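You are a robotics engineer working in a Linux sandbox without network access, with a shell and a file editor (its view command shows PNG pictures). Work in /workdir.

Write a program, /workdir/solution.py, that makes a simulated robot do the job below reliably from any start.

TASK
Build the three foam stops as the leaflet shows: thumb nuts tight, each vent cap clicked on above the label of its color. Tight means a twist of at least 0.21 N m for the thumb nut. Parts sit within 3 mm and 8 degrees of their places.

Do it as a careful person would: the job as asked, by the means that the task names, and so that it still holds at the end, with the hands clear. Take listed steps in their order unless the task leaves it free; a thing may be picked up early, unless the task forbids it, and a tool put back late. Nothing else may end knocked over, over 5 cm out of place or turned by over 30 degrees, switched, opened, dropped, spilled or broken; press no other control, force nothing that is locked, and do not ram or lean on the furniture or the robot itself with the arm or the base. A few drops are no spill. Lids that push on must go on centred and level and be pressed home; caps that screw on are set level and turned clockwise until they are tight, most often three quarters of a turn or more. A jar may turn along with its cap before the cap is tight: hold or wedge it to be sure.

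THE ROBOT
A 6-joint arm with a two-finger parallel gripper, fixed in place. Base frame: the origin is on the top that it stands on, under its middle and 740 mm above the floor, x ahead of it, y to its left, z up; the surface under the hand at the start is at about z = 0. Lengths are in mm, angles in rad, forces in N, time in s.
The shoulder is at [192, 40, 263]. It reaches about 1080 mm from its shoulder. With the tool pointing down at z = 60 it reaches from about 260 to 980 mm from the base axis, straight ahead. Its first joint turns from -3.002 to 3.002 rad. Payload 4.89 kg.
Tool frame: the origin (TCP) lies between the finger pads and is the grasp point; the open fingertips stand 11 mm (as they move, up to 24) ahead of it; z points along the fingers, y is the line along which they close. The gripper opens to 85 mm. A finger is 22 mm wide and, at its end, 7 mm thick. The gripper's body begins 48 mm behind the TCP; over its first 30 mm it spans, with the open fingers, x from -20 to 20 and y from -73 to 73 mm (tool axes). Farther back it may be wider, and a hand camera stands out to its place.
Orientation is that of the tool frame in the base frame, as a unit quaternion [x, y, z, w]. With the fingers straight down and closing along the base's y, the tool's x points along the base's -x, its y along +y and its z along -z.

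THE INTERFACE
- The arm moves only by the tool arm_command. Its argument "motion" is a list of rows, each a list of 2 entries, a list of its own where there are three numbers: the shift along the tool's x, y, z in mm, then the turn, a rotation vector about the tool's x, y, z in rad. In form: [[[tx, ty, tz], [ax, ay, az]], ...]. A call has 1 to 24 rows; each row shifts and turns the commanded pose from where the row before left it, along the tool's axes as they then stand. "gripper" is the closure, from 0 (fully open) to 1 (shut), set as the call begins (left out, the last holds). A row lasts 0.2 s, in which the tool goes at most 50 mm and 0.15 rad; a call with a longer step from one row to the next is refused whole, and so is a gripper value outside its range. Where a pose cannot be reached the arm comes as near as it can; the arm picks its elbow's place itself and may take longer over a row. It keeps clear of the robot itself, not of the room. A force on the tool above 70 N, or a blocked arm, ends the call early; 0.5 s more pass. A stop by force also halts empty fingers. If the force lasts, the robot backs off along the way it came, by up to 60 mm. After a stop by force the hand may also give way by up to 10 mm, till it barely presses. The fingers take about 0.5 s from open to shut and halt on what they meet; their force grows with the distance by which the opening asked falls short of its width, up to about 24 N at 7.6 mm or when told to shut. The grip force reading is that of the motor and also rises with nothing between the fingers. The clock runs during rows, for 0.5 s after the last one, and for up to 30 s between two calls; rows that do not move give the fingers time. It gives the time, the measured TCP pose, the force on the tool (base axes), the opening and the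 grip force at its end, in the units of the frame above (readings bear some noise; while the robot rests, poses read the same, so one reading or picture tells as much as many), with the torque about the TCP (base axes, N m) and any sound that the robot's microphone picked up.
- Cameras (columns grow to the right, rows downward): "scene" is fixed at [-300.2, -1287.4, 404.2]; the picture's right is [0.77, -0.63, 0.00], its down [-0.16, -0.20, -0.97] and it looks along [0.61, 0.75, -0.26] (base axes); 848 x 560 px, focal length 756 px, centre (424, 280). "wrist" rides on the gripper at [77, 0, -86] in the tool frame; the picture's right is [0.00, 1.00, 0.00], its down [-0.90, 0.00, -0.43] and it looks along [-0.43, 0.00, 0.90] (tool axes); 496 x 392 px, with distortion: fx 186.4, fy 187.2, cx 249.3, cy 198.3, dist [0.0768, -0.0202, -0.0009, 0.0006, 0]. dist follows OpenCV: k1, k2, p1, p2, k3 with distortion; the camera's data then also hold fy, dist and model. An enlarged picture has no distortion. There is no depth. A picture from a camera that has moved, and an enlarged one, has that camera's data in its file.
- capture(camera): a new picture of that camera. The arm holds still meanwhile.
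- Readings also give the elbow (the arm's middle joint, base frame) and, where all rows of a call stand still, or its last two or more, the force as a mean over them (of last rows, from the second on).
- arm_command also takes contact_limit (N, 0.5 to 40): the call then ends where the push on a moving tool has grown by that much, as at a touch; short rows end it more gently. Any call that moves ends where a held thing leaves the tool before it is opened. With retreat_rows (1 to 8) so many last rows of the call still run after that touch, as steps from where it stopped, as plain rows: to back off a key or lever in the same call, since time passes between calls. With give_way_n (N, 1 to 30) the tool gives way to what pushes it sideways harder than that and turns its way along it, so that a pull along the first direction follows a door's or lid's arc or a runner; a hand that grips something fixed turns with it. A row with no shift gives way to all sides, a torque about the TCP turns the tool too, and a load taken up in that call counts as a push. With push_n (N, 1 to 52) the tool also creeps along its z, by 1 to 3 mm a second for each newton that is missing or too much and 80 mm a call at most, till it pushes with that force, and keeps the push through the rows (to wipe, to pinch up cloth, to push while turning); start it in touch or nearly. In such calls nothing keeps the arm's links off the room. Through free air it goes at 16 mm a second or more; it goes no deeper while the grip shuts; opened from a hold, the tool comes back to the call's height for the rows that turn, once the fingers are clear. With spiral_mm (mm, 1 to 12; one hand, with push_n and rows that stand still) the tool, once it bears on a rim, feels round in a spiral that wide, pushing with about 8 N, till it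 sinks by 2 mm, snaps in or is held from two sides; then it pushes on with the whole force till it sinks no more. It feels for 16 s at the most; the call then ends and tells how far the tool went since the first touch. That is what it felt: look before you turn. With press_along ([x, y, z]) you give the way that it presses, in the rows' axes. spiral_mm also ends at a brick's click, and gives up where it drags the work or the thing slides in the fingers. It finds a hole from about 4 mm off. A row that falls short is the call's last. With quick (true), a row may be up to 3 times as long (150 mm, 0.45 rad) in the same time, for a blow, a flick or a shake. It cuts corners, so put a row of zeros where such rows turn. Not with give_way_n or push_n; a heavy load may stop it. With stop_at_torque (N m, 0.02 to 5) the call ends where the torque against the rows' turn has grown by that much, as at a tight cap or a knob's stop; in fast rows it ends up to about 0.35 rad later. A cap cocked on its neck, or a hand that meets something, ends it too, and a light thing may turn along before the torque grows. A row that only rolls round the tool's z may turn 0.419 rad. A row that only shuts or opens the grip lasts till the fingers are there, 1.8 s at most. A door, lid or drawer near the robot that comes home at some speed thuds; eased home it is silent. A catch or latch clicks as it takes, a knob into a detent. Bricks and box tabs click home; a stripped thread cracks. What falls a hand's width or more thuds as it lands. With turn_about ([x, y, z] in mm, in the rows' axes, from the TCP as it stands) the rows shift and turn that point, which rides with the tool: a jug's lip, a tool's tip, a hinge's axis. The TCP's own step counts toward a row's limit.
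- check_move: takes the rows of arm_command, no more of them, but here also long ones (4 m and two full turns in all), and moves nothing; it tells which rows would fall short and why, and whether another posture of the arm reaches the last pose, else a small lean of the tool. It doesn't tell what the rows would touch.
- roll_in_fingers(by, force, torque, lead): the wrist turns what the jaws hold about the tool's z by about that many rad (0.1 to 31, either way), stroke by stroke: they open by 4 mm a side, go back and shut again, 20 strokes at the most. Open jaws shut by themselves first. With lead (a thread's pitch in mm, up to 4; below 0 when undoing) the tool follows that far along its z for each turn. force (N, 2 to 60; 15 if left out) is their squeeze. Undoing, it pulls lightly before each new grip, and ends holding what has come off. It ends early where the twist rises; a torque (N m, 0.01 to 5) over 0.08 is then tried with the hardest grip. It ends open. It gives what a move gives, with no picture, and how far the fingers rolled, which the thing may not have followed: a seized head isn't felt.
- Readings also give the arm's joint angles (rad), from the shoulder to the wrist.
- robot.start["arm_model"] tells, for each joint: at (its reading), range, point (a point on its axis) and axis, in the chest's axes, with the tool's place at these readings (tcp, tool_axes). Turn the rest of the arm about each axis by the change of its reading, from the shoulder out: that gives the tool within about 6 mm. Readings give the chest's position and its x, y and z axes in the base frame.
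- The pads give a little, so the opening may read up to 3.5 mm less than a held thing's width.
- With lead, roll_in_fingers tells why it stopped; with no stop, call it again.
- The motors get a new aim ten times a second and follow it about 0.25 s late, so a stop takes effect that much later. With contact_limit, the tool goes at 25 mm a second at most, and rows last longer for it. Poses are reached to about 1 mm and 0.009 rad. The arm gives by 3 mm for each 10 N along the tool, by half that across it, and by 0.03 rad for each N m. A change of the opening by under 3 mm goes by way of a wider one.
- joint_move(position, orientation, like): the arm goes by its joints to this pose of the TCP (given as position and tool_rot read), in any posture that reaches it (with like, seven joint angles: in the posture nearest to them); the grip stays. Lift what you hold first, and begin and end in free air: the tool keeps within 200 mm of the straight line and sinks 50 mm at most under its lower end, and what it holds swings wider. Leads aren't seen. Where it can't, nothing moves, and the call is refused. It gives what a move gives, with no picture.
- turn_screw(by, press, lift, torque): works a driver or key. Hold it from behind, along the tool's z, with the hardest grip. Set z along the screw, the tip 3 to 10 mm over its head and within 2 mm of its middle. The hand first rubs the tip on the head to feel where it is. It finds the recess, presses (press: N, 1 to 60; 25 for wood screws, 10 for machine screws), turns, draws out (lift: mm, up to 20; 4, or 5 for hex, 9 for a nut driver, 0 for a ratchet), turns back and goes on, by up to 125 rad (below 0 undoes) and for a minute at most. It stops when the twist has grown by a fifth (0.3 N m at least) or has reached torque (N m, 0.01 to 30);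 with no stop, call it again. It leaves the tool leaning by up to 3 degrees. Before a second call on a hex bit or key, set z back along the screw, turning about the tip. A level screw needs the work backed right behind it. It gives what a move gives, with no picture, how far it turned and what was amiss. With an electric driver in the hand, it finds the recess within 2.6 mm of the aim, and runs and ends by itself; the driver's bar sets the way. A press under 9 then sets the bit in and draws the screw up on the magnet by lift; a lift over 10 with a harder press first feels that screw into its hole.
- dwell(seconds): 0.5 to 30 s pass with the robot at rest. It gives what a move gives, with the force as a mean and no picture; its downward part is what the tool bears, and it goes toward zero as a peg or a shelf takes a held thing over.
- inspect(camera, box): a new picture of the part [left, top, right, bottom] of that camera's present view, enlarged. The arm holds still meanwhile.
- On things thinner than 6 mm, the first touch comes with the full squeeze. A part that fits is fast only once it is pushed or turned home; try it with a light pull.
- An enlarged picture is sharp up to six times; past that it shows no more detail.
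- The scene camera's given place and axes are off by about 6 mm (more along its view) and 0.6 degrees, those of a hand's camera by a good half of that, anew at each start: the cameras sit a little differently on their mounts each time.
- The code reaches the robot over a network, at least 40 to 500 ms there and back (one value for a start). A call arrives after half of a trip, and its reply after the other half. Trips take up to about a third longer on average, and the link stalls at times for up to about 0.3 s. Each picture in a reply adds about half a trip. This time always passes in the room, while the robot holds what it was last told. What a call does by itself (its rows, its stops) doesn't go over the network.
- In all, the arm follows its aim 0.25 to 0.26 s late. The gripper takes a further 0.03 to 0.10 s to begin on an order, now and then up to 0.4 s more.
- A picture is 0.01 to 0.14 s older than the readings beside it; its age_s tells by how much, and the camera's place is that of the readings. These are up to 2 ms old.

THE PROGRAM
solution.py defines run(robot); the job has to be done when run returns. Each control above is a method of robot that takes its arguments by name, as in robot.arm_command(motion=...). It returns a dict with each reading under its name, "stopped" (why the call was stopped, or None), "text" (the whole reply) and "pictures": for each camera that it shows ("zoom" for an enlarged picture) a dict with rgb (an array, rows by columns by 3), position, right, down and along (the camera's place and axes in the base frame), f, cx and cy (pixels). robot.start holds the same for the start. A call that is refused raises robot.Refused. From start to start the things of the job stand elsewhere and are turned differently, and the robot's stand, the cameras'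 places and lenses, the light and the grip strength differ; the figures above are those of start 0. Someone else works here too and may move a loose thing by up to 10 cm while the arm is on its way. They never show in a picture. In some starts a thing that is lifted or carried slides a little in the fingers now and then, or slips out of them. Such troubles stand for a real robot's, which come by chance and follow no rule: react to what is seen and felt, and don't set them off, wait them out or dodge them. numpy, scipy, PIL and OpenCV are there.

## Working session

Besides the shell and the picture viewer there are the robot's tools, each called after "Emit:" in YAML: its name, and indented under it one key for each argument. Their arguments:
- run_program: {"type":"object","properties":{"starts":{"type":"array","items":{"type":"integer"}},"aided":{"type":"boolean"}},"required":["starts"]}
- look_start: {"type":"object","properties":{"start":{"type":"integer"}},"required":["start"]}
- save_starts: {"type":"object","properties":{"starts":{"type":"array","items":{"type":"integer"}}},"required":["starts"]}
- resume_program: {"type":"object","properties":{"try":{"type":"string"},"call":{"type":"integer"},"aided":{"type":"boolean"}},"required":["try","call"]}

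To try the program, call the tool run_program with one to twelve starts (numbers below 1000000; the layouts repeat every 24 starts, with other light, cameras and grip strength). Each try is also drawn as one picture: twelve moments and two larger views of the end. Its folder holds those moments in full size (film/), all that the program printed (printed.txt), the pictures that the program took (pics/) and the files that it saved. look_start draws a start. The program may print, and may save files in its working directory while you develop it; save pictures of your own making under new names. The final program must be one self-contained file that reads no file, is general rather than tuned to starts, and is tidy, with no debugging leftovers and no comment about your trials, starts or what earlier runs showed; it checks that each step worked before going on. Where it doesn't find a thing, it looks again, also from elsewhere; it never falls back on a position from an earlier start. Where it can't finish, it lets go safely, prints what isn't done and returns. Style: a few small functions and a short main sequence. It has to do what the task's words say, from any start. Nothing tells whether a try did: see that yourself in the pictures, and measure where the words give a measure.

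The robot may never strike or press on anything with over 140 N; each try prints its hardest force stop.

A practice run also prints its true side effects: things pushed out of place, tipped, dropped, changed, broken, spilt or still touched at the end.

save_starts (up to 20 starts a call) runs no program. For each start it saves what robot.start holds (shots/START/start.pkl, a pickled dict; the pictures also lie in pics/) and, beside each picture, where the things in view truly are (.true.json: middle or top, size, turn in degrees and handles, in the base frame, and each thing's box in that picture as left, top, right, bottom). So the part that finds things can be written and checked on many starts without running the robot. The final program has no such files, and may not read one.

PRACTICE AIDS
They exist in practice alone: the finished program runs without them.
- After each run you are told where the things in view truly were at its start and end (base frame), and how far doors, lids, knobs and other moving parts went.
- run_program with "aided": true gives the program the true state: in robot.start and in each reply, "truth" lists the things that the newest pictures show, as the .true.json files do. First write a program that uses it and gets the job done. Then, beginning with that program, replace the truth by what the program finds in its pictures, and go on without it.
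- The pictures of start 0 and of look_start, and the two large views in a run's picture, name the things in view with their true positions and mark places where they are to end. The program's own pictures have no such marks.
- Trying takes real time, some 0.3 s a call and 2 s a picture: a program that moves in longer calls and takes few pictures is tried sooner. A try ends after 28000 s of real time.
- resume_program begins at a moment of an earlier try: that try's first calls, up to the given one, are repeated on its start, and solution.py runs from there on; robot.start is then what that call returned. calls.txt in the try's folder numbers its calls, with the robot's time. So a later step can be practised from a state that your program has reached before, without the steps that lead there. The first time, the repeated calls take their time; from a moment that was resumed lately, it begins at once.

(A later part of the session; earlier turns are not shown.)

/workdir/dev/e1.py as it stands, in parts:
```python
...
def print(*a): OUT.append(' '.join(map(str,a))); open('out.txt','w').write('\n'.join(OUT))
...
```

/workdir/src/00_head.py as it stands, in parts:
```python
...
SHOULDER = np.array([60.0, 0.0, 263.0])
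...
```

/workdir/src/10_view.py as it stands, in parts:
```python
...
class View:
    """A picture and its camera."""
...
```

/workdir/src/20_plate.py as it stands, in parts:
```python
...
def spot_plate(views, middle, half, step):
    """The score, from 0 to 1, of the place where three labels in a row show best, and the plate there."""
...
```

View /workdir/dev/m1.png

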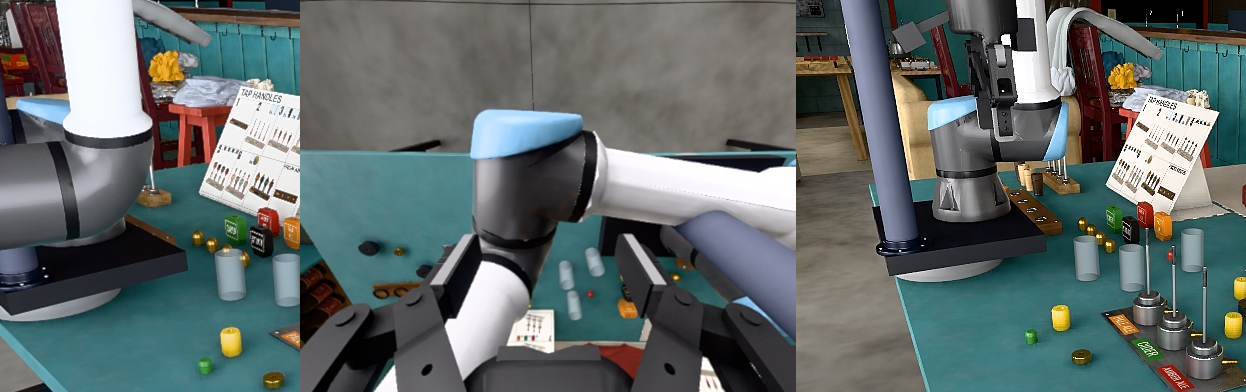

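```bash
cd /workdir && python - <<'E'
import sys; sys.path.insert(0,'dev')
from load import *
for s in range(24):
    d=pickle.load(open(f'shots/{s}/start.pkl','rb')); sc,p=spot_plate([View(x) for x in d['pictures'].values()],SHOULDER,1000,7)
    print(f'{s}: {sc:.2f} ({p.middle[0]:.0f},{p.middle[1]:.0f}) {np.degrees(p.yaw):.0f}',end='; ')
E
```

```text
0: 0.92 (151,-525) 266; 1: 0.84 (162,-497) 270; 2: 0.96 (541,-242) 315; 3: 0.95 (462,-172) 315; 4: 0.95 (531,-321) 315; 5: 0.81 (532,-330) 312; 6: 0.97 (393,-103) 315; 7: 0.96 (649,211) 0; 8: 0.95 (531,-321) 315; 9: 0.95 (205,-343) 270; 10: 0.96 (470,172) 224; 11: 0.96 (593,148) 0; 12: 0.99 (542,-237) 312; 13: 0.88 (614,155) 0; 14: 0.98 (462,-242) 315; 15: 0.91 (541,-311) 315; 16: 0.98 (467,-177) 315; 17: 0.96 (467,-177) 315; 18: 0.91 (531,-242) 315; 19: 0.96 (531,-242) 315; 20: 0.95 (162,-497) 270; 21: 0.95 (614,148) 0; 22: 0.83 (231,-547) 270; 23: 0.98 (537,-241) 312; 
```

Emit:
save_starts:
  starts: [68,92,116,140,164,188,212,118,142,166,190,214,238,120,144,168,192,216,240,264]

```text
shots/68: start.pkl, pics/000_scene.true.json, pics/000_wrist.true.json
shots/92: start.pkl, pics/000_scene.true.json, pics/000_wrist.true.json
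shots/116: start.pkl, pics/000_scene.true.json, pics/000_wrist.true.json
shots/140: start.pkl, pics/000_scene.true.json, pics/000_wrist.true.json
shots/164: start.pkl, pics/000_scene.true.json, pics/000_wrist.true.json
shots/188: start.pkl, pics/000_scene.true.json, pics/000_wrist.true.json
shots/212: start.pkl, pics/000_scene.true.json, pics/000_wrist.true.json
shots/118: start.pkl, pics/000_scene.true.json, pics/000_wrist.true.json
shots/142: start.pkl, pics/000_scene.true.json, pics/000_wrist.true.json
shots/166: start.pkl, pics/000_scene.true.json, pics/000_wrist.true.json
shots/190: start.pkl, pics/000_scene.true.json, pics/000_wrist.true.json
shots/214: start.pkl, pics/000_scene.true.json, pics/000_wrist.true.json
shots/238: start.pkl, pics/000_scene.true.json, pics/000_wrist.true.json
shots/120: start.pkl, pics/000_scene.true.json, pics/000_wrist.true.json
shots/144: start.pkl, pics/000_scene.true.json, pics/000_wrist.true.json
shots/168: start.pkl, pics/000_scene.true.json, pics/000_wrist.true.json
shots/192: start.pkl, pics/000_scene.true.json, pics/000_wrist.true.json
shots/216: start.pkl, pics/000_scene.true.json, pics/000_wrist.true.json
shots/240: start.pkl, pics/000_scene.true.json, pics/000_wrist.true.json
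shots/264: start.pkl, pics/000_scene.true.json, pics/000_wrist.true.json
```

```bash
cd /workdir; ls; ls dev runs | head -100; wc -l src/*
```

```text
dev
old
pics
runs
shots
solution.py
src
start0
dev:
a.py
b.py
build.sh
c.py
cache
cache.py
cal.py
cal0.pkl
cal_0.pkl
cal_10.pkl
cal_6.pkl
cal_7.pkl
clean_v1.py
clean_v2.py
dig.sh
e1.py
e2.py
ed.py
expA.py
expT.py
expU.py
fallen.py
hook.py
lib0.py
load.py
m1.png
m2.png
m3.png
mk.sh
mont.py
newpost.py
replay.py
slips.py
t2.py
t_aim.py
t_all.py
t_bench.py
t_det.py
t_first.py
t_fit.py
t_margin.py
t_plan.py
t_plate.py
t_post.py
t_resurvey.py
t_round.py
t_seat.py
t_self.py
t_self2.py
t_tour.py
tr0.py
trace.py
trace_base.py
u.py

runs:
001_start0
003_start0
004_start0
005_start0
006_start0
007_start0
008_start0
008_start10
008_start6
008_start7
009_start0
009_start1
009_start2
009_start6
009_start7
009_start9
010_start0
010_start2
010_start3
010_start4
010_start5
010_start8
011_start1
011_start10
011_start3
011_start4
011_start5
011_start8
012_start10
012_start3
012_start5
013_start10
014_start10
014_start5
015_start10
015_start4
016_start0
016_start11
016_start2
016_start6
016_start7
016_start9
017_start0
   81 src/00_head.py
  204 src/05_arm.py
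   81 src/10_view.py
   92 src/20_plate.py
  188 src/30_parts.py
  103 src/40_eyes.py
  131 src/50_bench.py
  132 src/55_plan.py
  306 src/60_build.py
 1318 total
```

```bash
cd /workdir; cat src/00_head.py src/05_arm.py src/10_view.py src/20_plate.py
```

```text
"""Builds the three foam stops: seals, floats, sight tubes, heads, thumb nuts, vent caps.

The hand camera finds the plate by its labels, is calibrated on them, and finds the parts by their silhouettes.
Each part is then picked up and lowered onto its rod by feel. After a setback the robot looks again and goes on.

Lengths are in mm, angles in rad. A tool orientation is given by its heading (the side that the hand camera is on)
and its lean (which raises that side, so that a rod passes beside the palm).
"""
from contextlib import suppress
from dataclasses import dataclass, replace
from functools import cache, cached_property
from itertools import chain, permutations, product

import cv2
import numpy as np
from scipy import ndimage
from scipy.optimize import least_squares
from scipy.spatial.distance import cdist
from scipy.spatial.transform import Rotation as Rot

UP = np.array([0.0, 0.0, 1.0])
STILL = [[0, 0, 0], [0, 0, 0]]

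SHOULDER = np.array([60.0, 0.0, 263.0])
UPPER_ARM, FOREARM, SIDE_OFFSET, WRIST_LINK, TOOL_LENGTH = 425.0, 392.0, 134.0, 100.0, 242.0
LINK_RADII = (58, 48, 58, 50, 42)       # from the upper arm out
CAMERA, CAMERA_PITCH = np.array([77.0, 0.0, -86.0]), 0.445
STAND = (-140, 150, -215, 215, 105)     # the robot's own: from and to x, from and to y, top
POLE = np.array([-70.0, -155.0, 0.0])   # on that stand
CARRY_Z, CARRY_FOOT = 225.0, 195.0      # how high the empty hand and a part's foot travel
GAPE = 16.0                             # how much wider than a part the fingers open

PITCH, LABEL_SIZE, LABEL_Z, LABEL_TO_ROD = 98.0, (74.0, 26.0), 4.3, 47.0
LABEL_COLOURS = ("red", "green", "orange")
ROD_TOP, SPIGOT_TOP = 166.0, 50.0
CELL = 4                                # of the table's map
THREAD, NUT_TIPS = 1.0, 141.5           # the rod's pitch, the fingertips' height by a nut
TIGHT, FIRM = 0.21, 0.36                # the twist asked for, and one that leaves no doubt, in N m
ATTEMPTS, HOPELESS = 10, 150.0          # goes at one step; the cost beyond which a plan is no good


class Setback(Exception):
    """A step went wrong in a way that another go may mend."""


class Unfinished(Exception):
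    """The job can't be finished."""


def flat(angle):
    """The level direction at this angle."""
    return np.stack([np.cos(angle), np.sin(angle), np.zeros_like(angle)], -1)


def bearing_of(vector):
    return np.arctan2(vector[1], vector[0])


def wrap(angle):
    return (angle + np.pi) % (2 * np.pi) - np.pi


def unit(vectors):
    return vectors / np.linalg.norm(vectors, axis=-1, keepdims=True)


def gap(a, b):
    """The distance across the table."""
    return np.linalg.norm((a - b)[..., :2], axis=-1)


def at_z(point, z):
    return np.r_[point[:2], z]


def cost_of(choice):
    return choice[0]


def quality_of(fit):
    return fit[1]


# ---------------------------------------------------------------- the arm

def orientation(heading, lean):
    upright = np.column_stack([flat(heading), flat(heading - np.pi / 2), -UP])
    return upright @ Rot.from_rotvec([0, lean, 0]).as_matrix()


def heading_and_lean(axes):
    return np.arctan2(axes[0, 1], -axes[1, 1]), np.arctan2(axes[2, 0], -axes[2, 2])


def turn_between(axes, other):
    return Rot.from_matrix(axes.T @ other).as_rotvec()


def closure(opening):
    return float(np.clip(1 - opening / 85, 0, 1))


def finger_reach(opening):
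    """How far the fingertips stand ahead of the TCP."""
    return 24 - 54 * (1 - np.sqrt(1 - (max(opening / 2 - 5, 0) / 57) ** 2))


@cache
def hand_points(opening, spacing=12):
    """Points all over the fingers, their links, the palm, the camera and the box opposite, in the tool's frame."""
    pad, tip = opening / 2, finger_reach(opening)
    boxes = [(-11, 11, pad, pad + 7, tip - 22, tip), (-12, 12, pad, pad + 14, tip - 42, tip - 24),
             (-15, 15, pad, max(pad + 32, 50), tip - 70, tip - 44), (-20, 20, 0, 70, -110, -62),
             (-20, 20, 0, 25, -60, -48), (65, 101, 0, 15, -120, -84), (-57, -34, 0, 25, -130, -92)]
    half = np.array([point for box in boxes for point in product(
        *[np.linspace(a, b, int((b - a) / spacing) + 2) for a, b in zip(box[::2], box[1::2])])])
    return np.vstack([half, half * [1, -1, 1]])


def wrist_and_azimuth(tcp, axes):
    """The wrist's place from the shoulder, and the way that the arm points."""
    wrist = tcp - TOOL_LENGTH * axes[:, 2] - SHOULDER
    return wrist, bearing_of(wrist) - np.arcsin(SIDE_OFFSET / max(gap(wrist, 0), SIDE_OFFSET))


def meets_itself(lines, hand):
    """Whether the links, given as rows of points from the base out, or the hand come too near the robot."""
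    body, wrist = lines[:3].reshape(-1, 3), lines[-2:].reshape(-1, 3)
    return (np.any(gap(lines[2], POLE) < 72) or np.any(gap(lines[4:], POLE) < 87)
            or np.any(gap(lines[3], POLE) < np.interp(range(12), [0, 10], [72, 87]))
            or cdist(wrist, body).min() < 145 or cdist(hand, body).min() < 100)


def posture(tcp, axes):
    """How strained the arm is, and balls (x, y, z, radius) round its links; None if it can't take the pose."""
    wrist, azimuth = wrist_and_azimuth(tcp, axes)
    side = flat(azimuth + np.pi / 2)
    link = unit(np.cross(axes[:, 2], side))
    roll = np.arctan2(np.cross(axes[:, 0], link) @ axes[:, 2], -link @ axes[:, 0])
    knuckle = wrist - WRIST_LINK * link - SIDE_OFFSET * side
    span = np.linalg.norm(knuckle)
    if gap(wrist, 0) < SIDE_OFFSET + 50 or not 175 < span < UPPER_ARM + FOREARM - 2 or abs(roll) > 2.88 or azimuth < -2:
        return None
    along = (span ** 2 + UPPER_ARM ** 2 - FOREARM ** 2) / (2 * span)
    elbow = (along * knuckle + np.sqrt(UPPER_ARM ** 2 - along ** 2) * np.cross(knuckle, side)) / span
    links = np.array([(-160 * UP, 0 * UP), (0 * UP, 190 * side), (138 * side, elbow + 138 * side), (elbow, knuckle),
                      (knuckle, knuckle + 40 * side), (knuckle + 130 * side, wrist), (wrist, wrist + 115 * axes[:, 2])])
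    lines = SHOULDER + np.linspace(links[:, 0], links[:, 1], 12, axis=1)
    if meets_itself(lines, tcp + hand_points(85, 99) @ axes.T):
        return None
    strain = abs(roll) / 3 + max(span - 780, 0) / 10
    return strain, np.column_stack([lines[2:].reshape(-1, 3), np.repeat(LINK_RADII, 12)])


def clearance(points, radii, posts):
    """The least room between these balls and upright posts (x, y, radius, top)."""
    across = cdist(points[:, :2], posts[:, :2]) - posts[:, 2]
    above = points[:, 2:] - posts[:, 3]
    distance = np.maximum(np.maximum(across, above), 0.7 * (across + above))
    return (distance.min(1, initial=100) - radii).min(initial=100)


def route(start, goal, height, detour):
    """Poses that lead up to the height, round the base, and straight down; with a detour, at an easy distance."""
    stops, poses = [], []
    for tcp, axes in (start, goal):
        (wrist, azimuth), (heading, lean) = wrist_and_azimuth(tcp, axes), heading_and_lean(axes)
        heading = azimuth + np.pi + wrap(heading - azimuth - np.pi)
        stops.append([bearing_of(wrist), gap(wrist, 0), max(tcp[2], height), heading, lean])
    if detour:
        stops[1:1] = [[max(bearing, -1.45), np.clip(radius, 450, 700), *rest] for bearing, radius, *rest in stops]
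    for here, there in zip(stops, stops[1:]):
        sweep = np.abs(np.subtract(here, there)) @ [max(here[1], there[1]) / 60, 1 / 60, 1 / 60, 5, 5]
        for bearing, radius, z, heading, lean in np.linspace(here, there, int(sweep) + 2):
            axes = orientation(heading, lean)
            poses.append((at_z(SHOULDER + radius * flat(bearing) + TOOL_LENGTH * axes[:, 2], z), axes))
    return poses + [goal]


def rows_through(tcp, axes, poses):
    """The rows that lead from this pose through the others, each with the pose that it reaches."""
    for goal, goal_axes in poses:
        turn = turn_between(axes, goal_axes)
        count = int(max(np.linalg.norm(goal - tcp) / 48, np.linalg.norm(turn) / 0.145)) + 1
        shift, turn = (goal - tcp) / count, turn / count
        for _ in range(count):
            row = [(axes.T @ shift).tolist(), turn.tolist()]
            tcp, axes = tcp + shift, axes @ Rot.from_rotvec(turn).as_matrix()
            yield row, tcp, axes


class Arm:
    """Moves the tool. Rows count from the commanded pose, so this keeps an estimate of it: the aim."""

    def __init__(self, robot):
        self.robot = robot
        self.tall = np.zeros((0, 4))    # the posts that routes must keep clear of
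        self.snapped = False
        self.note(robot.start, fresh=True)

    def note(self, reply, fresh=False, feeling=False):
        """Takes in a reply; tells whether the call ran to its end. Only a call that feels its way may end early."""
        self.reply, self.opening = reply, reply["opening"]
        self.tcp, self.axes = np.array(reply["position"]), Rot.from_quat(reply["tool_rot"]).as_matrix()
        self.snapped |= any(line.startswith("heard") and "snap" in line for line in reply["text"].splitlines())
        stop = "a pose was out of reach" if "out of reach" in reply["text"] else reply["stopped"]
        if fresh or stop:
            self.aim, self.aim_axes, self.doubt = self.tcp, self.axes, 1.0
        trust = self.doubt / (self.doubt + 1)
        self.aim, self.doubt = self.aim + trust * (self.tcp - self.aim), trust
        self.aim_axes = self.aim_axes @ Rot.from_rotvec(0.25 * turn_between(self.aim_axes, self.axes)).as_matrix()
        mishaps = ("left the tool", "its limit", "out of reach", "blocked")
        if stop and (not feeling or any(words in stop for words in mishaps)):
            raise Setback(stop.split(";")[0])
        return not stop

    def follow(self, poses, **options):
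        """Goes through the poses; tells whether it got to the last one without a touch."""
        rows = list(rows_through(self.aim, self.aim_axes, poses))
        for first in range(0, len(rows), 24):
            batch = rows[first:first + 24]
            self.doubt += 0.03 + (np.linalg.norm(batch[-1][1] - self.aim) / 150) ** 2
            self.aim, self.aim_axes = batch[-1][1:]
            reply = self.robot.arm_command(motion=[row[0] for row in batch], **options)
            if not self.note(reply, feeling="contact_limit" in options):
                return False
        return True

    def line(self, goal, axes=None, **options):
        return self.follow([(goal, self.aim_axes if axes is None else axes)], **options)

    def lift(self, z):
        self.line(at_z(self.aim, max(self.aim[2], z)))

    def feel(self, goal, axes, force):
        """Goes toward the goal till a touch; tells whether there was none. A jerk of the arm can pass for a touch."""
        before = np.inf
        while not self.line(goal, axes, contact_limit=force):
            left = np.linalg.norm(goal - self.tcp)
            if not 3 < left < before - 1.5:
                return False
            before = left
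        return True

    def fits(self, tcp, axes):
        """Whether the robot can take this pose, clear of all tall things, also with a part in the hand."""
        _, balls = posture(tcp, axes) or (None, None)
        hand = tcp + np.vstack([hand_points(85, 99) @ axes.T, (CARRY_FOOT - CARRY_Z) * UP])
        return (balls is not None and clearance(hand, 10, self.tall) > 0
                and clearance(balls[:, :3], balls[:, 3], self.tall) > 0)

    def travel(self, goal, axes, height=CARRY_Z, **options):
        """Takes the first of a few routes that fits, or the one that fits best."""
        best = (np.inf, None)
        for rise, detour in product((0, 60, 110), (False, True)):
            poses = route((self.aim, self.aim_axes), (goal, axes), height + rise, detour)
            best = min(best, (sum(not self.fits(*pose) for pose in poses[:-1]), poses), key=cost_of)
            if best[0] == 0:
                break
        self.follow(best[1], **options)

    def settle(self, goal, axes):
        """Corrects the pose till it reads close to the goal; tells whether nothing was in the way."""
        for _ in range(3):
            if gap(self.tcp, goal) > 0.5 or abs(self.tcp[2] - goal[2]) > 1:
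                self.doubt += 0.3
                if not self.line(goal, axes, contact_limit=8):
                    return False
        return True

    def grip(self, opening):
        self.note(self.robot.arm_command(motion=[STILL], gripper=closure(opening)))

    def push(self, force, **options):
        """Presses straight down with this force; tells whether nothing gave way."""
        down = (self.axes.T @ -UP).tolist()
        reply = self.robot.arm_command(motion=[STILL] * 4, push_n=force, press_along=down, **options)
        return self.note(reply, fresh=True, feeling=True)

    def roll(self, angle, lead=0.0, **options):
        """Turns about the tool's z, going along it by the lead for each turn; tells whether it got to the end."""
        count = int(abs(angle) / 0.4) + 1
        row = [[0, 0, lead * angle / count / (2 * np.pi)], [0, 0, angle / count]]
        reply = self.robot.arm_command(motion=[row] * count, **options)
        return self.note(reply, fresh=True, feeling="stop_at_torque" in options)
# ---------------------------------------------------------------- pictures

class View:
    """A picture and its camera."""

    def __init__(self, picture):
        self.rgb = picture["rgb"]
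        self.size = np.array(self.rgb.shape[1::-1])
        self.focal = np.array([picture["f"], picture.get("fy", picture["f"])])
        self.middle = np.array([picture["cx"], picture["cy"]])
        self.dist = np.array(picture.get("dist", np.zeros(5)), float)
        axes = Rot.from_matrix(np.column_stack([picture[k] for k in ("right", "down", "along")])).as_matrix()
        self.eye, self.axes = self.given = np.array(picture["position"], float), axes

    def remount(self, mount):
        """Corrects the given place: a shift and a turn (mrad) on the mount, and a shift in the base frame."""
        eye, axes = self.given
        self.eye, self.axes = eye + axes @ mount[:3] + mount[6:], axes @ Rot.from_rotvec(mount[3:6] / 1000).as_matrix()
        return self

    def pixel(self, points):
        local = (points - self.eye) @ self.axes
        depth = np.maximum(local[..., 2], 1e-3)
        x, y = local[..., 0] / depth, local[..., 1] / depth
        k1, k2, p1, p2, _ = self.dist
        r2 = np.minimum(x * x + y * y, 3.5)
        gain = 1 + k1 * r2 + k2 * r2 * r2
        bent = [x * gain + 2 * p1 * x * y + p2 * (r2 + 2 * x * x), y * gain + 2 * p2 * x * y + p1 * (r2 + 2 * y * y)]
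        return np.stack(bent, -1) * self.focal + self.middle

    def read(self, image, points, outside=0.0):
        """The image's values where the points show."""
        columns, rows = np.moveaxis(self.pixel(points) - 0.5, -1, 0)
        return ndimage.map_coordinates(image.astype(np.float32), [rows, columns], order=1, cval=outside)

    def shows(self, points):
        """Which points are in the picture and not behind the open hand."""
        local = (points - self.eye) @ self.axes
        x, y = np.moveaxis(local[..., :2] / np.maximum(local[..., 2:], 1e-3), -1, 0)
        inside = np.all(abs(self.pixel(points) - self.size / 2) < self.size / 2 - 1, -1)
        return inside & ((y < 0.16) | ((abs(x) < 0.34) & (y < 0.7)))

    @cached_property
    def shades(self):
        """For each shade, an image that steps up by about one onto a thing of that shade."""
        rgb = cv2.GaussianBlur(self.rgb / np.float32(255), (0, 0), 0.6)
        hue, sat, val = cv2.split(cv2.cvtColor(rgb, cv2.COLOR_RGB2HSV))
        warmth = np.log((rgb[..., 0] + 0.02) / (rgb[..., 1] + 0.02))
        strong, table = (sat > 0.5) & (val > 0.13), (sat > 0.27) & (val > 0.1) & (hue > 148) & (hue < 205)
        usual_sat, usual_val, usual_warmth = (np.median(image[table | ~table.any()]) for image in (sat, val, warmth))
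        clear = (warmth < 0.08) & (val > 0.6 * usual_val) & ((sat < 0.3) | table)
        dark = 2 * np.log(usual_val / np.maximum(val, 0.04))
        grey = np.clip(2 - abs(warmth - 0.05) / 0.2, 0, 1.2)
        return {"table": (sat > 0.45 * usual_sat) & (val > 0.08) & (hue > 140) & (hue < 210),
                "red": strong & ((hue < 14) | (hue > 340)),
                "orange": strong & (hue >= 18) & (hue < 38) & (val > 0.3),
                "yellow": (strong | (val > 0.85)) & (hue >= 34) & (hue < 80),
                "brass": ((sat > 0.5) | (val > 0.85)) & (val > 0.06) & (hue >= 32) & (hue < 105),
                "bright": val / usual_val - 0.3,
                "dark": dark, "grey": grey * (val < 1.5 * usual_val), "metal": np.maximum(dark, grey),
                "paper": (sat < 0.25) & (val > 1.3 * usual_val),
                "wood": (sat > 0.45) & (hue > 12) & (hue < 38) & (val < 1.5 * usual_val),
                "green": (sat > 0.4) & (val > 0.13) & (hue > 85) & (hue < 145),
                "glass": np.maximum((warmth - usual_warmth) / 0.11, -0.5) * clear}


def find_edges(view, image, points, outward, span):
    """Where the image falls most steeply within the span of each point, and by how much it falls there."""
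    offsets = np.linspace(-span, span, 41)
    profiles = view.read(image, points[:, None] + outward[:, None] * offsets[:, None], np.nan)
    fall = np.nan_to_num(-ndimage.gaussian_filter1d(profiles, 1.5, axis=1, order=1))
    peak = fall.argmax(1)[:, None]
    weights = np.maximum(fall - 0.5 * fall.max(1, keepdims=True), 0) * (abs(np.arange(41) - peak) < 10) + 1e-12
    clear = (fall * (abs(offsets - offsets[peak]) < 1.6)).sum(1) * (abs(peak[:, 0] - 20) < 19)
    return points + outward * ((weights * offsets).sum(1) / weights.sum(1))[:, None], clear


def level_grid(middle, half, step, z):
    ticks = np.arange(-half, half + step / 2, step)
    x, y = np.meshgrid(middle[0] + ticks, middle[1] + ticks, indexing="ij")
    return np.stack([x, y, np.full_like(x, z)], -1)


# ---------------------------------------------------------------- the base plate

@dataclass
class Plate:
    middle: np.ndarray      # of the middle label
    yaw: float              # of the row; the rods stand to its left
    colours: tuple

    def point(self, along, across, z=0.0):
        """A place by the plate's own axes; z counts from the table."""
        return self.middle + along * flat(self.yaw) + across * flat(self.yaw + np.pi / 2) + (z - LABEL_Z) * UP

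    def rod(self, station):
        return self.point((station - 1) * PITCH, LABEL_TO_ROD)

    def covers(self, points):
        along, across = ((points - self.middle) @ flat(self.yaw + turn) for turn in (0, np.pi / 2))
        return (abs(along) < 160) & (across > -20) & (across < 98)

    def label_edges(self):
        """Points on the labels' edges and their outward directions."""
        length, width = LABEL_SIZE
        rim = [(t * length, s * width / 2, s * np.pi / 2) for s in (-1, 1) for t in np.linspace(-0.42, 0.42, 10)]
        rim += [(s * length / 2, t * width, np.arccos(s)) for s in (-1, 1) for t in np.linspace(-0.35, 0.35, 8)]
        along, across, angle = np.array([(a + k * PITCH, b, c) for k in (-1, 0, 1) for a, b, c in rim]).T
        return self.point(along[:, None], across[:, None], LABEL_Z), flat(self.yaw + angle)


def label_scores(maps, step):
    """For each order of the colours, how well a row of labels shows at each cell of these maps, along their x."""
    def cover(colour, along, across, length, width):
        mean = cv2.blur(maps[colour], (int(width / step) | 1, int(length / step) | 1))
        return np.roll(mean, (-round(along / step), -round(across / step)), (0, 1))

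    def label(colour, along):
        return np.clip(2 * cover(colour, along, 0, *LABEL_SIZE) - 2 * cover(colour, along, 0, 100, 70), 0, 1) ** 0.5

    labels = {(colour, k): label(colour, (k - 1) * PITCH) for colour in LABEL_COLOURS for k in range(3)}
    bare = cover("table", 0, -50, 280, 40) - cover("table", 0, 50, 280, 60)
    for order in permutations(LABEL_COLOURS):
        yield order, (sum(labels[colour, k] for k, colour in enumerate(order)) + bare) / 4


def spot_plate(views, middle, half, step):
    """The score, from 0 to 1, of the place where three labels in a row show best, and the plate there."""
    grid = level_grid(middle, half, step, LABEL_Z)
    maps = {c: np.max([view.read(view.shades[c], grid) for view in views], 0) for c in LABEL_COLOURS + ("table",)}
    size, best = len(grid), (-1.0, None)
    for degrees in np.arange(0, 360, step / 2):
        turn = cv2.getRotationMatrix2D((size / 2 - 0.5,) * 2, -degrees, 1)
        turned = {colour: cv2.warpAffine(image, turn, (size, size)) for colour, image in maps.items()}
        for order, score in label_scores(turned, step):
            if score.max() > best[0]:
                along, across = (np.array(np.unravel_index(score.argmax(), score.shape)) - (size - 1) / 2) * step
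                plate = Plate(grid.mean((0, 1)), np.radians(degrees), order)
                best = (score.max(), replace(plate, middle=plate.point(along, across, LABEL_Z)))
    return best


def camera_shift(views, tcps):
    """By how much the hand camera's given places are off from the tool's, in the base frame."""
    lever = np.vstack([np.hstack([view.given[1], np.eye(3)]) for view in views])
    offsets = np.ravel([tcp - view.given[0] for view, tcp in zip(views, tcps)])
    return np.linalg.lstsq(lever, offsets, rcond=None)[0][3:]


def edge_planes(view, plate, span):
    """Which of the labels' edge points show, and the planes through the eye that they lie in, in the camera's axes."""
    points, outward = plate.label_edges()
    found, fall = find_edges(view, np.ptp(view.rgb, axis=2), points, outward, span)
    return fall > 20, unit(np.cross(found - view.eye, np.cross(outward, UP))) @ view.axes


def calibrate(views, tcps, plate):
    """Fits the plate's place and the hand camera's mount to the labels' edges; also gives the share that fits."""
    def model(x):
        for view in views:
            view.remount(np.r_[x[4:], shift])
        return Plate(x[:3], x[3] / 100, plate.colours)

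    def misses(x):
        rim = model(x).label_edges()[0]
        return np.concatenate([(planes * ((rim - view.eye) @ view.axes)).sum(1)[clear]
                               for view, (clear, planes) in zip(views, edges)])

    shift, x = camera_shift(views, tcps), np.r_[plate.middle, plate.yaw * 100, np.zeros(6)]
    for span in (9, 7, 5, 3, 2.5):
        edges = [edge_planes(view, model(x), span) for view in views]
        x = least_squares(lambda x: np.r_[misses(x), x[4:] / 30], x, loss="cauchy", f_scale=span / 8).x
    return model(x), np.r_[x[4:], shift], np.sum(abs(misses(x)) < 0.6) / sum(len(clear) for clear, _ in edges)
```

```bash
cd /workdir; cat src/30_parts.py src/40_eyes.py
```

```text
# ---------------------------------------------------------------- the parts

@dataclass(frozen=True)
class Kind:
    name: str
    shade: str              # what sets it off in a picture
    profile: tuple          # its corners (radius, height), from the foot up
    seat: float             # its foot over the table, once it is put on
    tips: float             # the fingertips over its foot, as it is held
    lean: float = 0.0       # the best lean of the hand
    rest: float = 0.0       # its foot over the table, as it lies ready

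    @property
    def radius(self):
        return max(radius for radius, _ in self.profile)

    @property
    def height(self):
        return self.profile[-1][1]

    @property
    def waist(self):
        """From and to where it is widest, counted from its middle."""
        heights = [height - self.height / 2 for radius, height in self.profile if radius == self.radius]
        return heights[0], heights[-1]

    @property
    def reversible(self):
        return self.profile[0][0] == self.profile[-1][0]


SEAL = Kind("seal", "dark", ((24.8, 0), (25.3, 2.5), (24.8, 5)), 38, -5, 0.5, 15)
FLOAT = Kind("float", "yellow", ((11.5, 0), (14, 2.5), (14, 33.5), (11.5, 36)), 50, 14, 0.5)
TUBE = Kind("sight tube", "glass", ((23, 0), (23, 80)), 43, 60)
HEAD = Kind("head", "metal", ((18, 0), (25.3, 8), (25.3, 22)), 115, 9.5)
NUT = Kind("thumb nut", "brass", ((7.5, 0), (14.2, 3.5), (14.2, 12.5)), 142.6, 2)
CAPS = {colour: Kind(f"{colour} vent cap", colour, ((9, 0), (9, 14), (6.5, 19)), 156.5, 4) for colour in LABEL_COLOURS}
ACROSS, ANY_WAY = np.array([1, 1, 0, 0, 0, 0]), np.ones(6)


@dataclass(eq=False)
class Part:
    kind: Kind
    middle: np.ndarray      # or an array of places to try
    axis: np.ndarray        # from its foot to its top
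    known: bool = False     # whether its posture is sure

    @classmethod
    def standing(cls, kind, foot):
        return cls(kind, foot + kind.height / 2 * UP, UP, True)

    @property
    def foot(self):
        return self.middle - self.kind.height / 2 * self.axis

    @property
    def top(self):
        return 2 * self.middle[2] - self.lowest()

    @property
    def extent(self):
        """How far it spreads from its middle, across the table."""
        return self.kind.radius if abs(self.axis[2]) > 0.9 else np.hypot(self.kind.radius, self.kind.height / 2)

    def lowest(self):
        slant = gap(self.axis, 0)
        return self.foot[2] + min(height * self.axis[2] - radius * slant for radius, height in self.kind.profile)

    def box(self, margin):
        reach = np.array([self.extent + margin] * 2 + [self.middle[2] - self.lowest()])
        return self.middle + reach * list(product((-1, 1), repeat=3))

    def outline(self, eye):
        """Points on its silhouette, and the outward directions there."""
        eye = (eye - self.middle)[..., None, :]
        aside = unit(np.cross(self.axis, eye) + 1e-9)
        toward = np.cross(aside, self.axis)
        both = self.rims(eye, toward, aside), self.flanks(eye, toward, aside)
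        points, outward = (np.concatenate(pair, -2) for pair in zip(*both))
        return self.middle[..., None, :] + points, outward

    def rims(self, eye, toward, aside):
        """The silhouette's ends: in sections through the axis, the corners that a ray from the eye grazes."""
        radii, heights = (np.array(self.kind.profile) - [0, self.kind.height / 2]).T
        corners = np.r_[radii, -radii] + 1j * np.r_[heights, heights]
        turns, hand = np.linspace(-1.44, 1.44, 12).repeat(2)[:, None], (-1) ** np.arange(24)
        out = np.cos(turns) * toward + np.sin(turns) * aside
        seen_from = (out * eye).sum(-1) + 1j * (eye @ self.axis)
        touch = corners[(np.angle(1 - corners / seen_from[..., None]) * hand[:, None]).argmin(-1)]
        normal = (seen_from - touch) / abs(seen_from - touch) * 1j * hand
        return [c.real[..., None] * out + c.imag[..., None] * self.axis for c in (touch, normal)]

    def flanks(self, eye, toward, aside):
        """The silhouette's two straight sides."""
        kind = self.kind
        levels = np.linspace(*kind.waist, int(kind.height / 12) + 3)[1:-1].repeat(2)[:, None]
        near = np.minimum(kind.radius / (toward * eye).sum(-1, keepdims=True), 1)
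        side = near * toward + np.sqrt(1 - near ** 2) * (-1) ** np.arange(len(levels))[:, None] * aside
        return kind.radius * side + levels * self.axis, side


def postures(kind, count):
    """The ways in which such a part can come to rest over the origin; a seal often leans on something."""
    turns = np.arange(count) * 2 * np.pi / count
    if kind == SEAL:
        leaning = [Part(kind, 14 * UP, unit(UP + flat(turn) / 2)) for turn in turns]
        return [Part(kind, z * UP, UP) for z in (2.5, 9, 17.5)] + leaning
    level = [Part(kind, kind.height / 2 * UP, axis) for axis in ([UP] if kind.reversible else [UP, -UP])]
    return level + [Part(kind, kind.radius * UP, flat(turn / 2 if kind.reversible else turn)) for turn in turns]


def likeness(view, part):
    """How well the part shows at each of its places, from 0 to 1; NaN where the view can't tell."""
    points, outward = part.outline(view.eye)
    middles, image = part.middle[..., None, :], view.shades[part.kind.shade]
    pixel = np.linalg.norm(middles - view.eye, axis=-1) / view.focal[0]
    step = outward * np.maximum(1.1 * pixel, 1.5)[..., None]
    shown = view.shows(points + step)
    steps = np.clip(view.read(image, points - step) - view.read(image, points + step), 0, 1)
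    score = (steps * shown).sum(-1) / np.maximum(shown.sum(-1), 0.85 * shown.shape[-1])
    within = (points + middles) / 2
    if part.kind == SEAL:                           # a ring, so lighter within
        score *= np.clip(view.read(image, points - 3 * outward) - view.read(image, within), 0, 1).mean(-1)
    if part.kind == HEAD:                           # grey all over
        score *= np.clip(view.read(view.shades["grey"], within), 0, 1).mean(-1)
    if part.kind == CAPS["orange"]:                 # brighter than wood
        score *= np.clip(view.read(view.shades["bright"], within).mean(-1), 0, 1)
    if part.kind == NUT and part.axis[2] > 0.9:     # evenly lit on top, unlike an acorn nut
        top = view.read(view.rgb[..., 0], middles + 6 * UP + 9 * flat(np.arange(8) * np.pi / 4))
        score /= 1 + (6 * top.std(-1) / (top.mean(-1) + 8)) ** 2
    return np.where((shown.mean(-1) > 0.7) & (pixel[..., 0] < 4.2), score, np.nan)


def rating(views, part):
    """The part's likeness in the few views that show it best."""
    best = -np.sort([-likeness(view, part) for view in views], 0)[:4]
    return np.nansum(best, 0) / (np.isfinite(best).sum(0) * 0.9 + 0.1 * len(best))


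def spot_parts(views, model, ground):
    """The parts like this model that show over these places, with their ratings."""
    middles, images = ground + model.middle, [np.float32(view.shades[model.kind.shade]) for view in views]
    images = [image - cv2.blur(image, (71, 71)) for image in images]
    for shift in 22 * flat(np.arange(3) * 2.1) if model.kind == SEAL else [0]:
        shown = [view.shows(middles + shift) for view in views]
        stands_out = [view.read(image, middles + shift) > 0.45 for view, image in zip(views, images)]
        middles = middles[np.sum(np.logical_and(shown, stands_out), 0) > 0.22 * sum(shown)]
    scores, found = rating(views, replace(model, middle=middles)), []
    while len(found) < 6 and scores.max(initial=0) > 0.3:
        near = level_grid(middles[scores.argmax()], 3, 1, middles[scores.argmax(), 2]).reshape(-1, 3)
        fine = rating(views, replace(model, middle=near))
        found.append((fine.max(), replace(model, middle=near[fine > fine.max() - 0.02].mean(0))))
        scores[gap(middles, found[-1][1].middle) < 1.8 * model.kind.radius] = 0
    return found


def fit_part(views, part, free):
    """Shifts and tilts the part, in the free ones of six ways, till its silhouettes fit; also tells how well."""
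    for span in (8, 6, 4, 2.5):
        ways, offsets, count = [], [], 0
        for view in views:
            points, outward = part.outline(view.eye)
            found, clear = find_edges(view, view.shades[part.kind.shade], points, outward, span)
            ways.append(np.hstack([outward, np.cross(points - part.middle, outward) / 25])[clear > 0.3] * free)
            offsets.append(((found - points) * outward).sum(1)[clear > 0.3])
            count += len(points)
        ways, offsets = np.vstack(ways), np.concatenate(offsets)
        fit = least_squares(lambda x: np.r_[ways @ x - offsets, x / 20], np.zeros(6), loss="cauchy", f_scale=span / 5)
        part = replace(part, middle=part.middle + fit.x[:3], axis=Rot.from_rotvec(fit.x[3:] / 25).apply(part.axis))
    return part, np.exp(-fit.fun[:-6] ** 2).sum() / count


def find_posture(views, part, floor):
    """How a part lies that is somewhere near this one, over a floor of that height; also how well that fits."""
    guesses = [replace(model, middle=model.middle + [*part.middle[:2], floor]) for model in postures(part.kind, 8)]
    fits = [fit_part(views, guess, ANY_WAY) for guess in [part] + guesses]
    fits += [fit_part(views, guess, ACROSS) for guess in guesses if abs(guess.axis[2]) == 1]
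    close = [fit for fit in fits if quality_of(fit) > max(map(quality_of, fits)) - 0.12]
    part, quality = max(close, key=lambda fit: quality_of(fit) - abs(fit[0].lowest() - floor) / 20)
    if part.kind.reversible and part.axis[2] < 0:
        part.axis = -part.axis
    if part.kind != SEAL and not 0.35 < abs(part.axis[2]) < 0.94:
        part.axis = unit(part.axis * ([1, 1, 0] if abs(part.axis[2]) < 0.5 else UP))
    if part.lowest() < floor + 2.5:
        part.middle = part.middle + (floor - part.lowest()) * UP
    return part, quality


# ---------------------------------------------------------------- looking

LOOKOUTS = (    # the camera's place along and across the plate, its height, its heading from the plate's row, its lean
    (0, -120, 380, 1.6, 0.45), (260, -140, 430, 1.9, 0.45), (400, -100, 430, -1.4, 0.0), (280, 150, 430, 1.4, 0.0),
    (240, 120, 430, 0.3, 0.45), (220, 310, 430, -1.7, 0.45), (0, 190, 380, -2.6, 0.2), (-220, 310, 430, -1.4, 0.45),
    (-320, 180, 430, -2.6, 0.0), (-400, 300, 430, 2.1, 0.0), (-280, 150, 430, 1.7, 0.0), (-260, -140, 430, 1.2, 0.45))


class Eyes:
    """Takes pictures with the hand camera."""

    def __init__(self, arm):
        self.arm, self.mount = arm, np.zeros(9)
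        self.lens = arm.robot.start["pictures"]["wrist"]
        self.held = arm.axes.T @ View(self.lens).axes

    def wide(self):
        return View(self.arm.robot.capture(camera="wrist")["pictures"]["wrist"]).remount(self.mount)

    def foresee(self, tcp, axes):
        """The camera as it would stand with the tool at this pose."""
        view = View(self.lens)
        view.given = tcp + axes @ CAMERA, axes @ self.held
        return view.remount(self.mount)

    def close(self, points):
        """An enlarged picture that holds these points."""
        view = self.foresee(self.arm.tcp, self.arm.axes)
        pixels = view.pixel(points)
        low, high = pixels.min(0), pixels.max(0)
        half = view.size / 2 * np.clip(((high - low + 16) / view.size).max(), 1 / 5, 1)
        middle = np.clip((low + high) / 2, half, view.size - half)
        reply = self.arm.robot.inspect(camera="wrist", box=np.r_[middle - half, middle + half].tolist())
        return View(reply["pictures"]["zoom"]).remount(self.mount)

    def stand(self, eye, heading, lean, serves=lambda view: True):
        """Brings the open hand's camera as near to this place and heading as it can; tells whether it could."""
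        outward = unit((eye - SHOULDER) * [1, 1, 0])
        changes = product(range(-400, 301, 25), np.arange(-1.5, 1.6, 0.25))
        for slide, swing in sorted(changes, key=lambda change: abs(change[0]) / 200 + abs(change[1])):
            axes = orientation(heading + swing, lean)
            tcp = eye + slide * outward - axes @ CAMERA
            room = (self.arm.fits(tcp + shift * outward, axes) for shift in (-25, 25))
            if gap(tcp, SHOULDER) > 300 and serves(self.foresee(tcp, axes)) and all(room):
                with suppress(Setback):
                    self.arm.travel(tcp, axes, gripper=0.0)
                    return True
                break
        return False

    def round_about(self, part, posts):
        """Enlarged pictures of the part from three places, where neither the hand nor a post hides it."""
        def serves(view):
            sight = np.linspace(view.eye, part.middle, 30)
            return (view.shows(part.box(0)).all() and all(gap(view.eye, other.eye) > 70 for other in views)
                    and clearance(sight, part.extent / 2, posts[posts[:, 3] > part.top + 15]) > 0)

        over, outward, views = at_z(part.middle, max(305, part.top + 220)), bearing_of(part.middle - SHOULDER), []
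        for (away, lean), heading in product(((160, 0.2), (80, 0.6)), outward + np.array([1.2, np.pi, -1.2])):
            if len(views) < 3 and self.stand(over + away * flat(heading), heading, lean, serves):
                views.append(self.close(part.box(25)))
        return views


def find_plate(eyes):
    """Finds the plate in the first pictures, and makes sure from above; looks from elsewhere if need be."""
    views = [View(picture) for picture in eyes.arm.robot.start["pictures"].values()]
    bearing = bearing_of(eyes.arm.tcp - SHOULDER)
    for swing in (0, 0.6, -0.6, 1.2, -1.2):
        if swing:
            eyes.stand(SHOULDER + 450 * flat(bearing + swing) + 220 * UP, bearing + swing + np.pi, 0.0)
            views = [eyes.wide(), View(eyes.arm.robot.capture(camera="scene")["pictures"]["scene"])]
        score, plate = spot_plate(views, SHOULDER, 1000, 7)
        if score > 0.5:
            eyes.stand(plate.point(0, -70, 380), plate.yaw + np.pi / 2, CAMERA_PITCH)
            score, plate = spot_plate([eyes.wide()], plate.middle, 260, 2)
            if score > 0.7:
                return plate
    raise Unfinished("the plate with its three labels was not found")


def tour(eyes, plate, aside=0.0):
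    """Takes pictures from all round the plate; with aside, from somewhat other places."""
    for along, across, z, heading, lean in LOOKOUTS:
        if eyes.stand(plate.point(along * (1 + aside), across + 100 * aside, z), plate.yaw + heading + aside, lean):
            yield eyes.wide()


def measure_plate(eyes, plate):
    """Calibrates on the labels during two tours; gives the plate's exact place and the tours' views."""
    rim, wides, closes, tcps = plate.label_edges()[0], [], [], []
    for view in chain(tour(eyes, plate), tour(eyes, plate, 0.3)):
        wides.append(view)
        if view.shows(rim).mean() > 0.6:
            closes.append(eyes.close(rim))
            tcps.append(eyes.arm.tcp)
    for across in (0, -6, 6) if len(closes) > 3 else ():
        exact, eyes.mount, share = calibrate(closes, tcps, replace(plate, middle=plate.point(0, across, LABEL_Z)))
        if share > 0.6:
            return exact, [view.remount(eyes.mount) for view in wides]
    raise Unfinished("the plate's place could not be measured")
```

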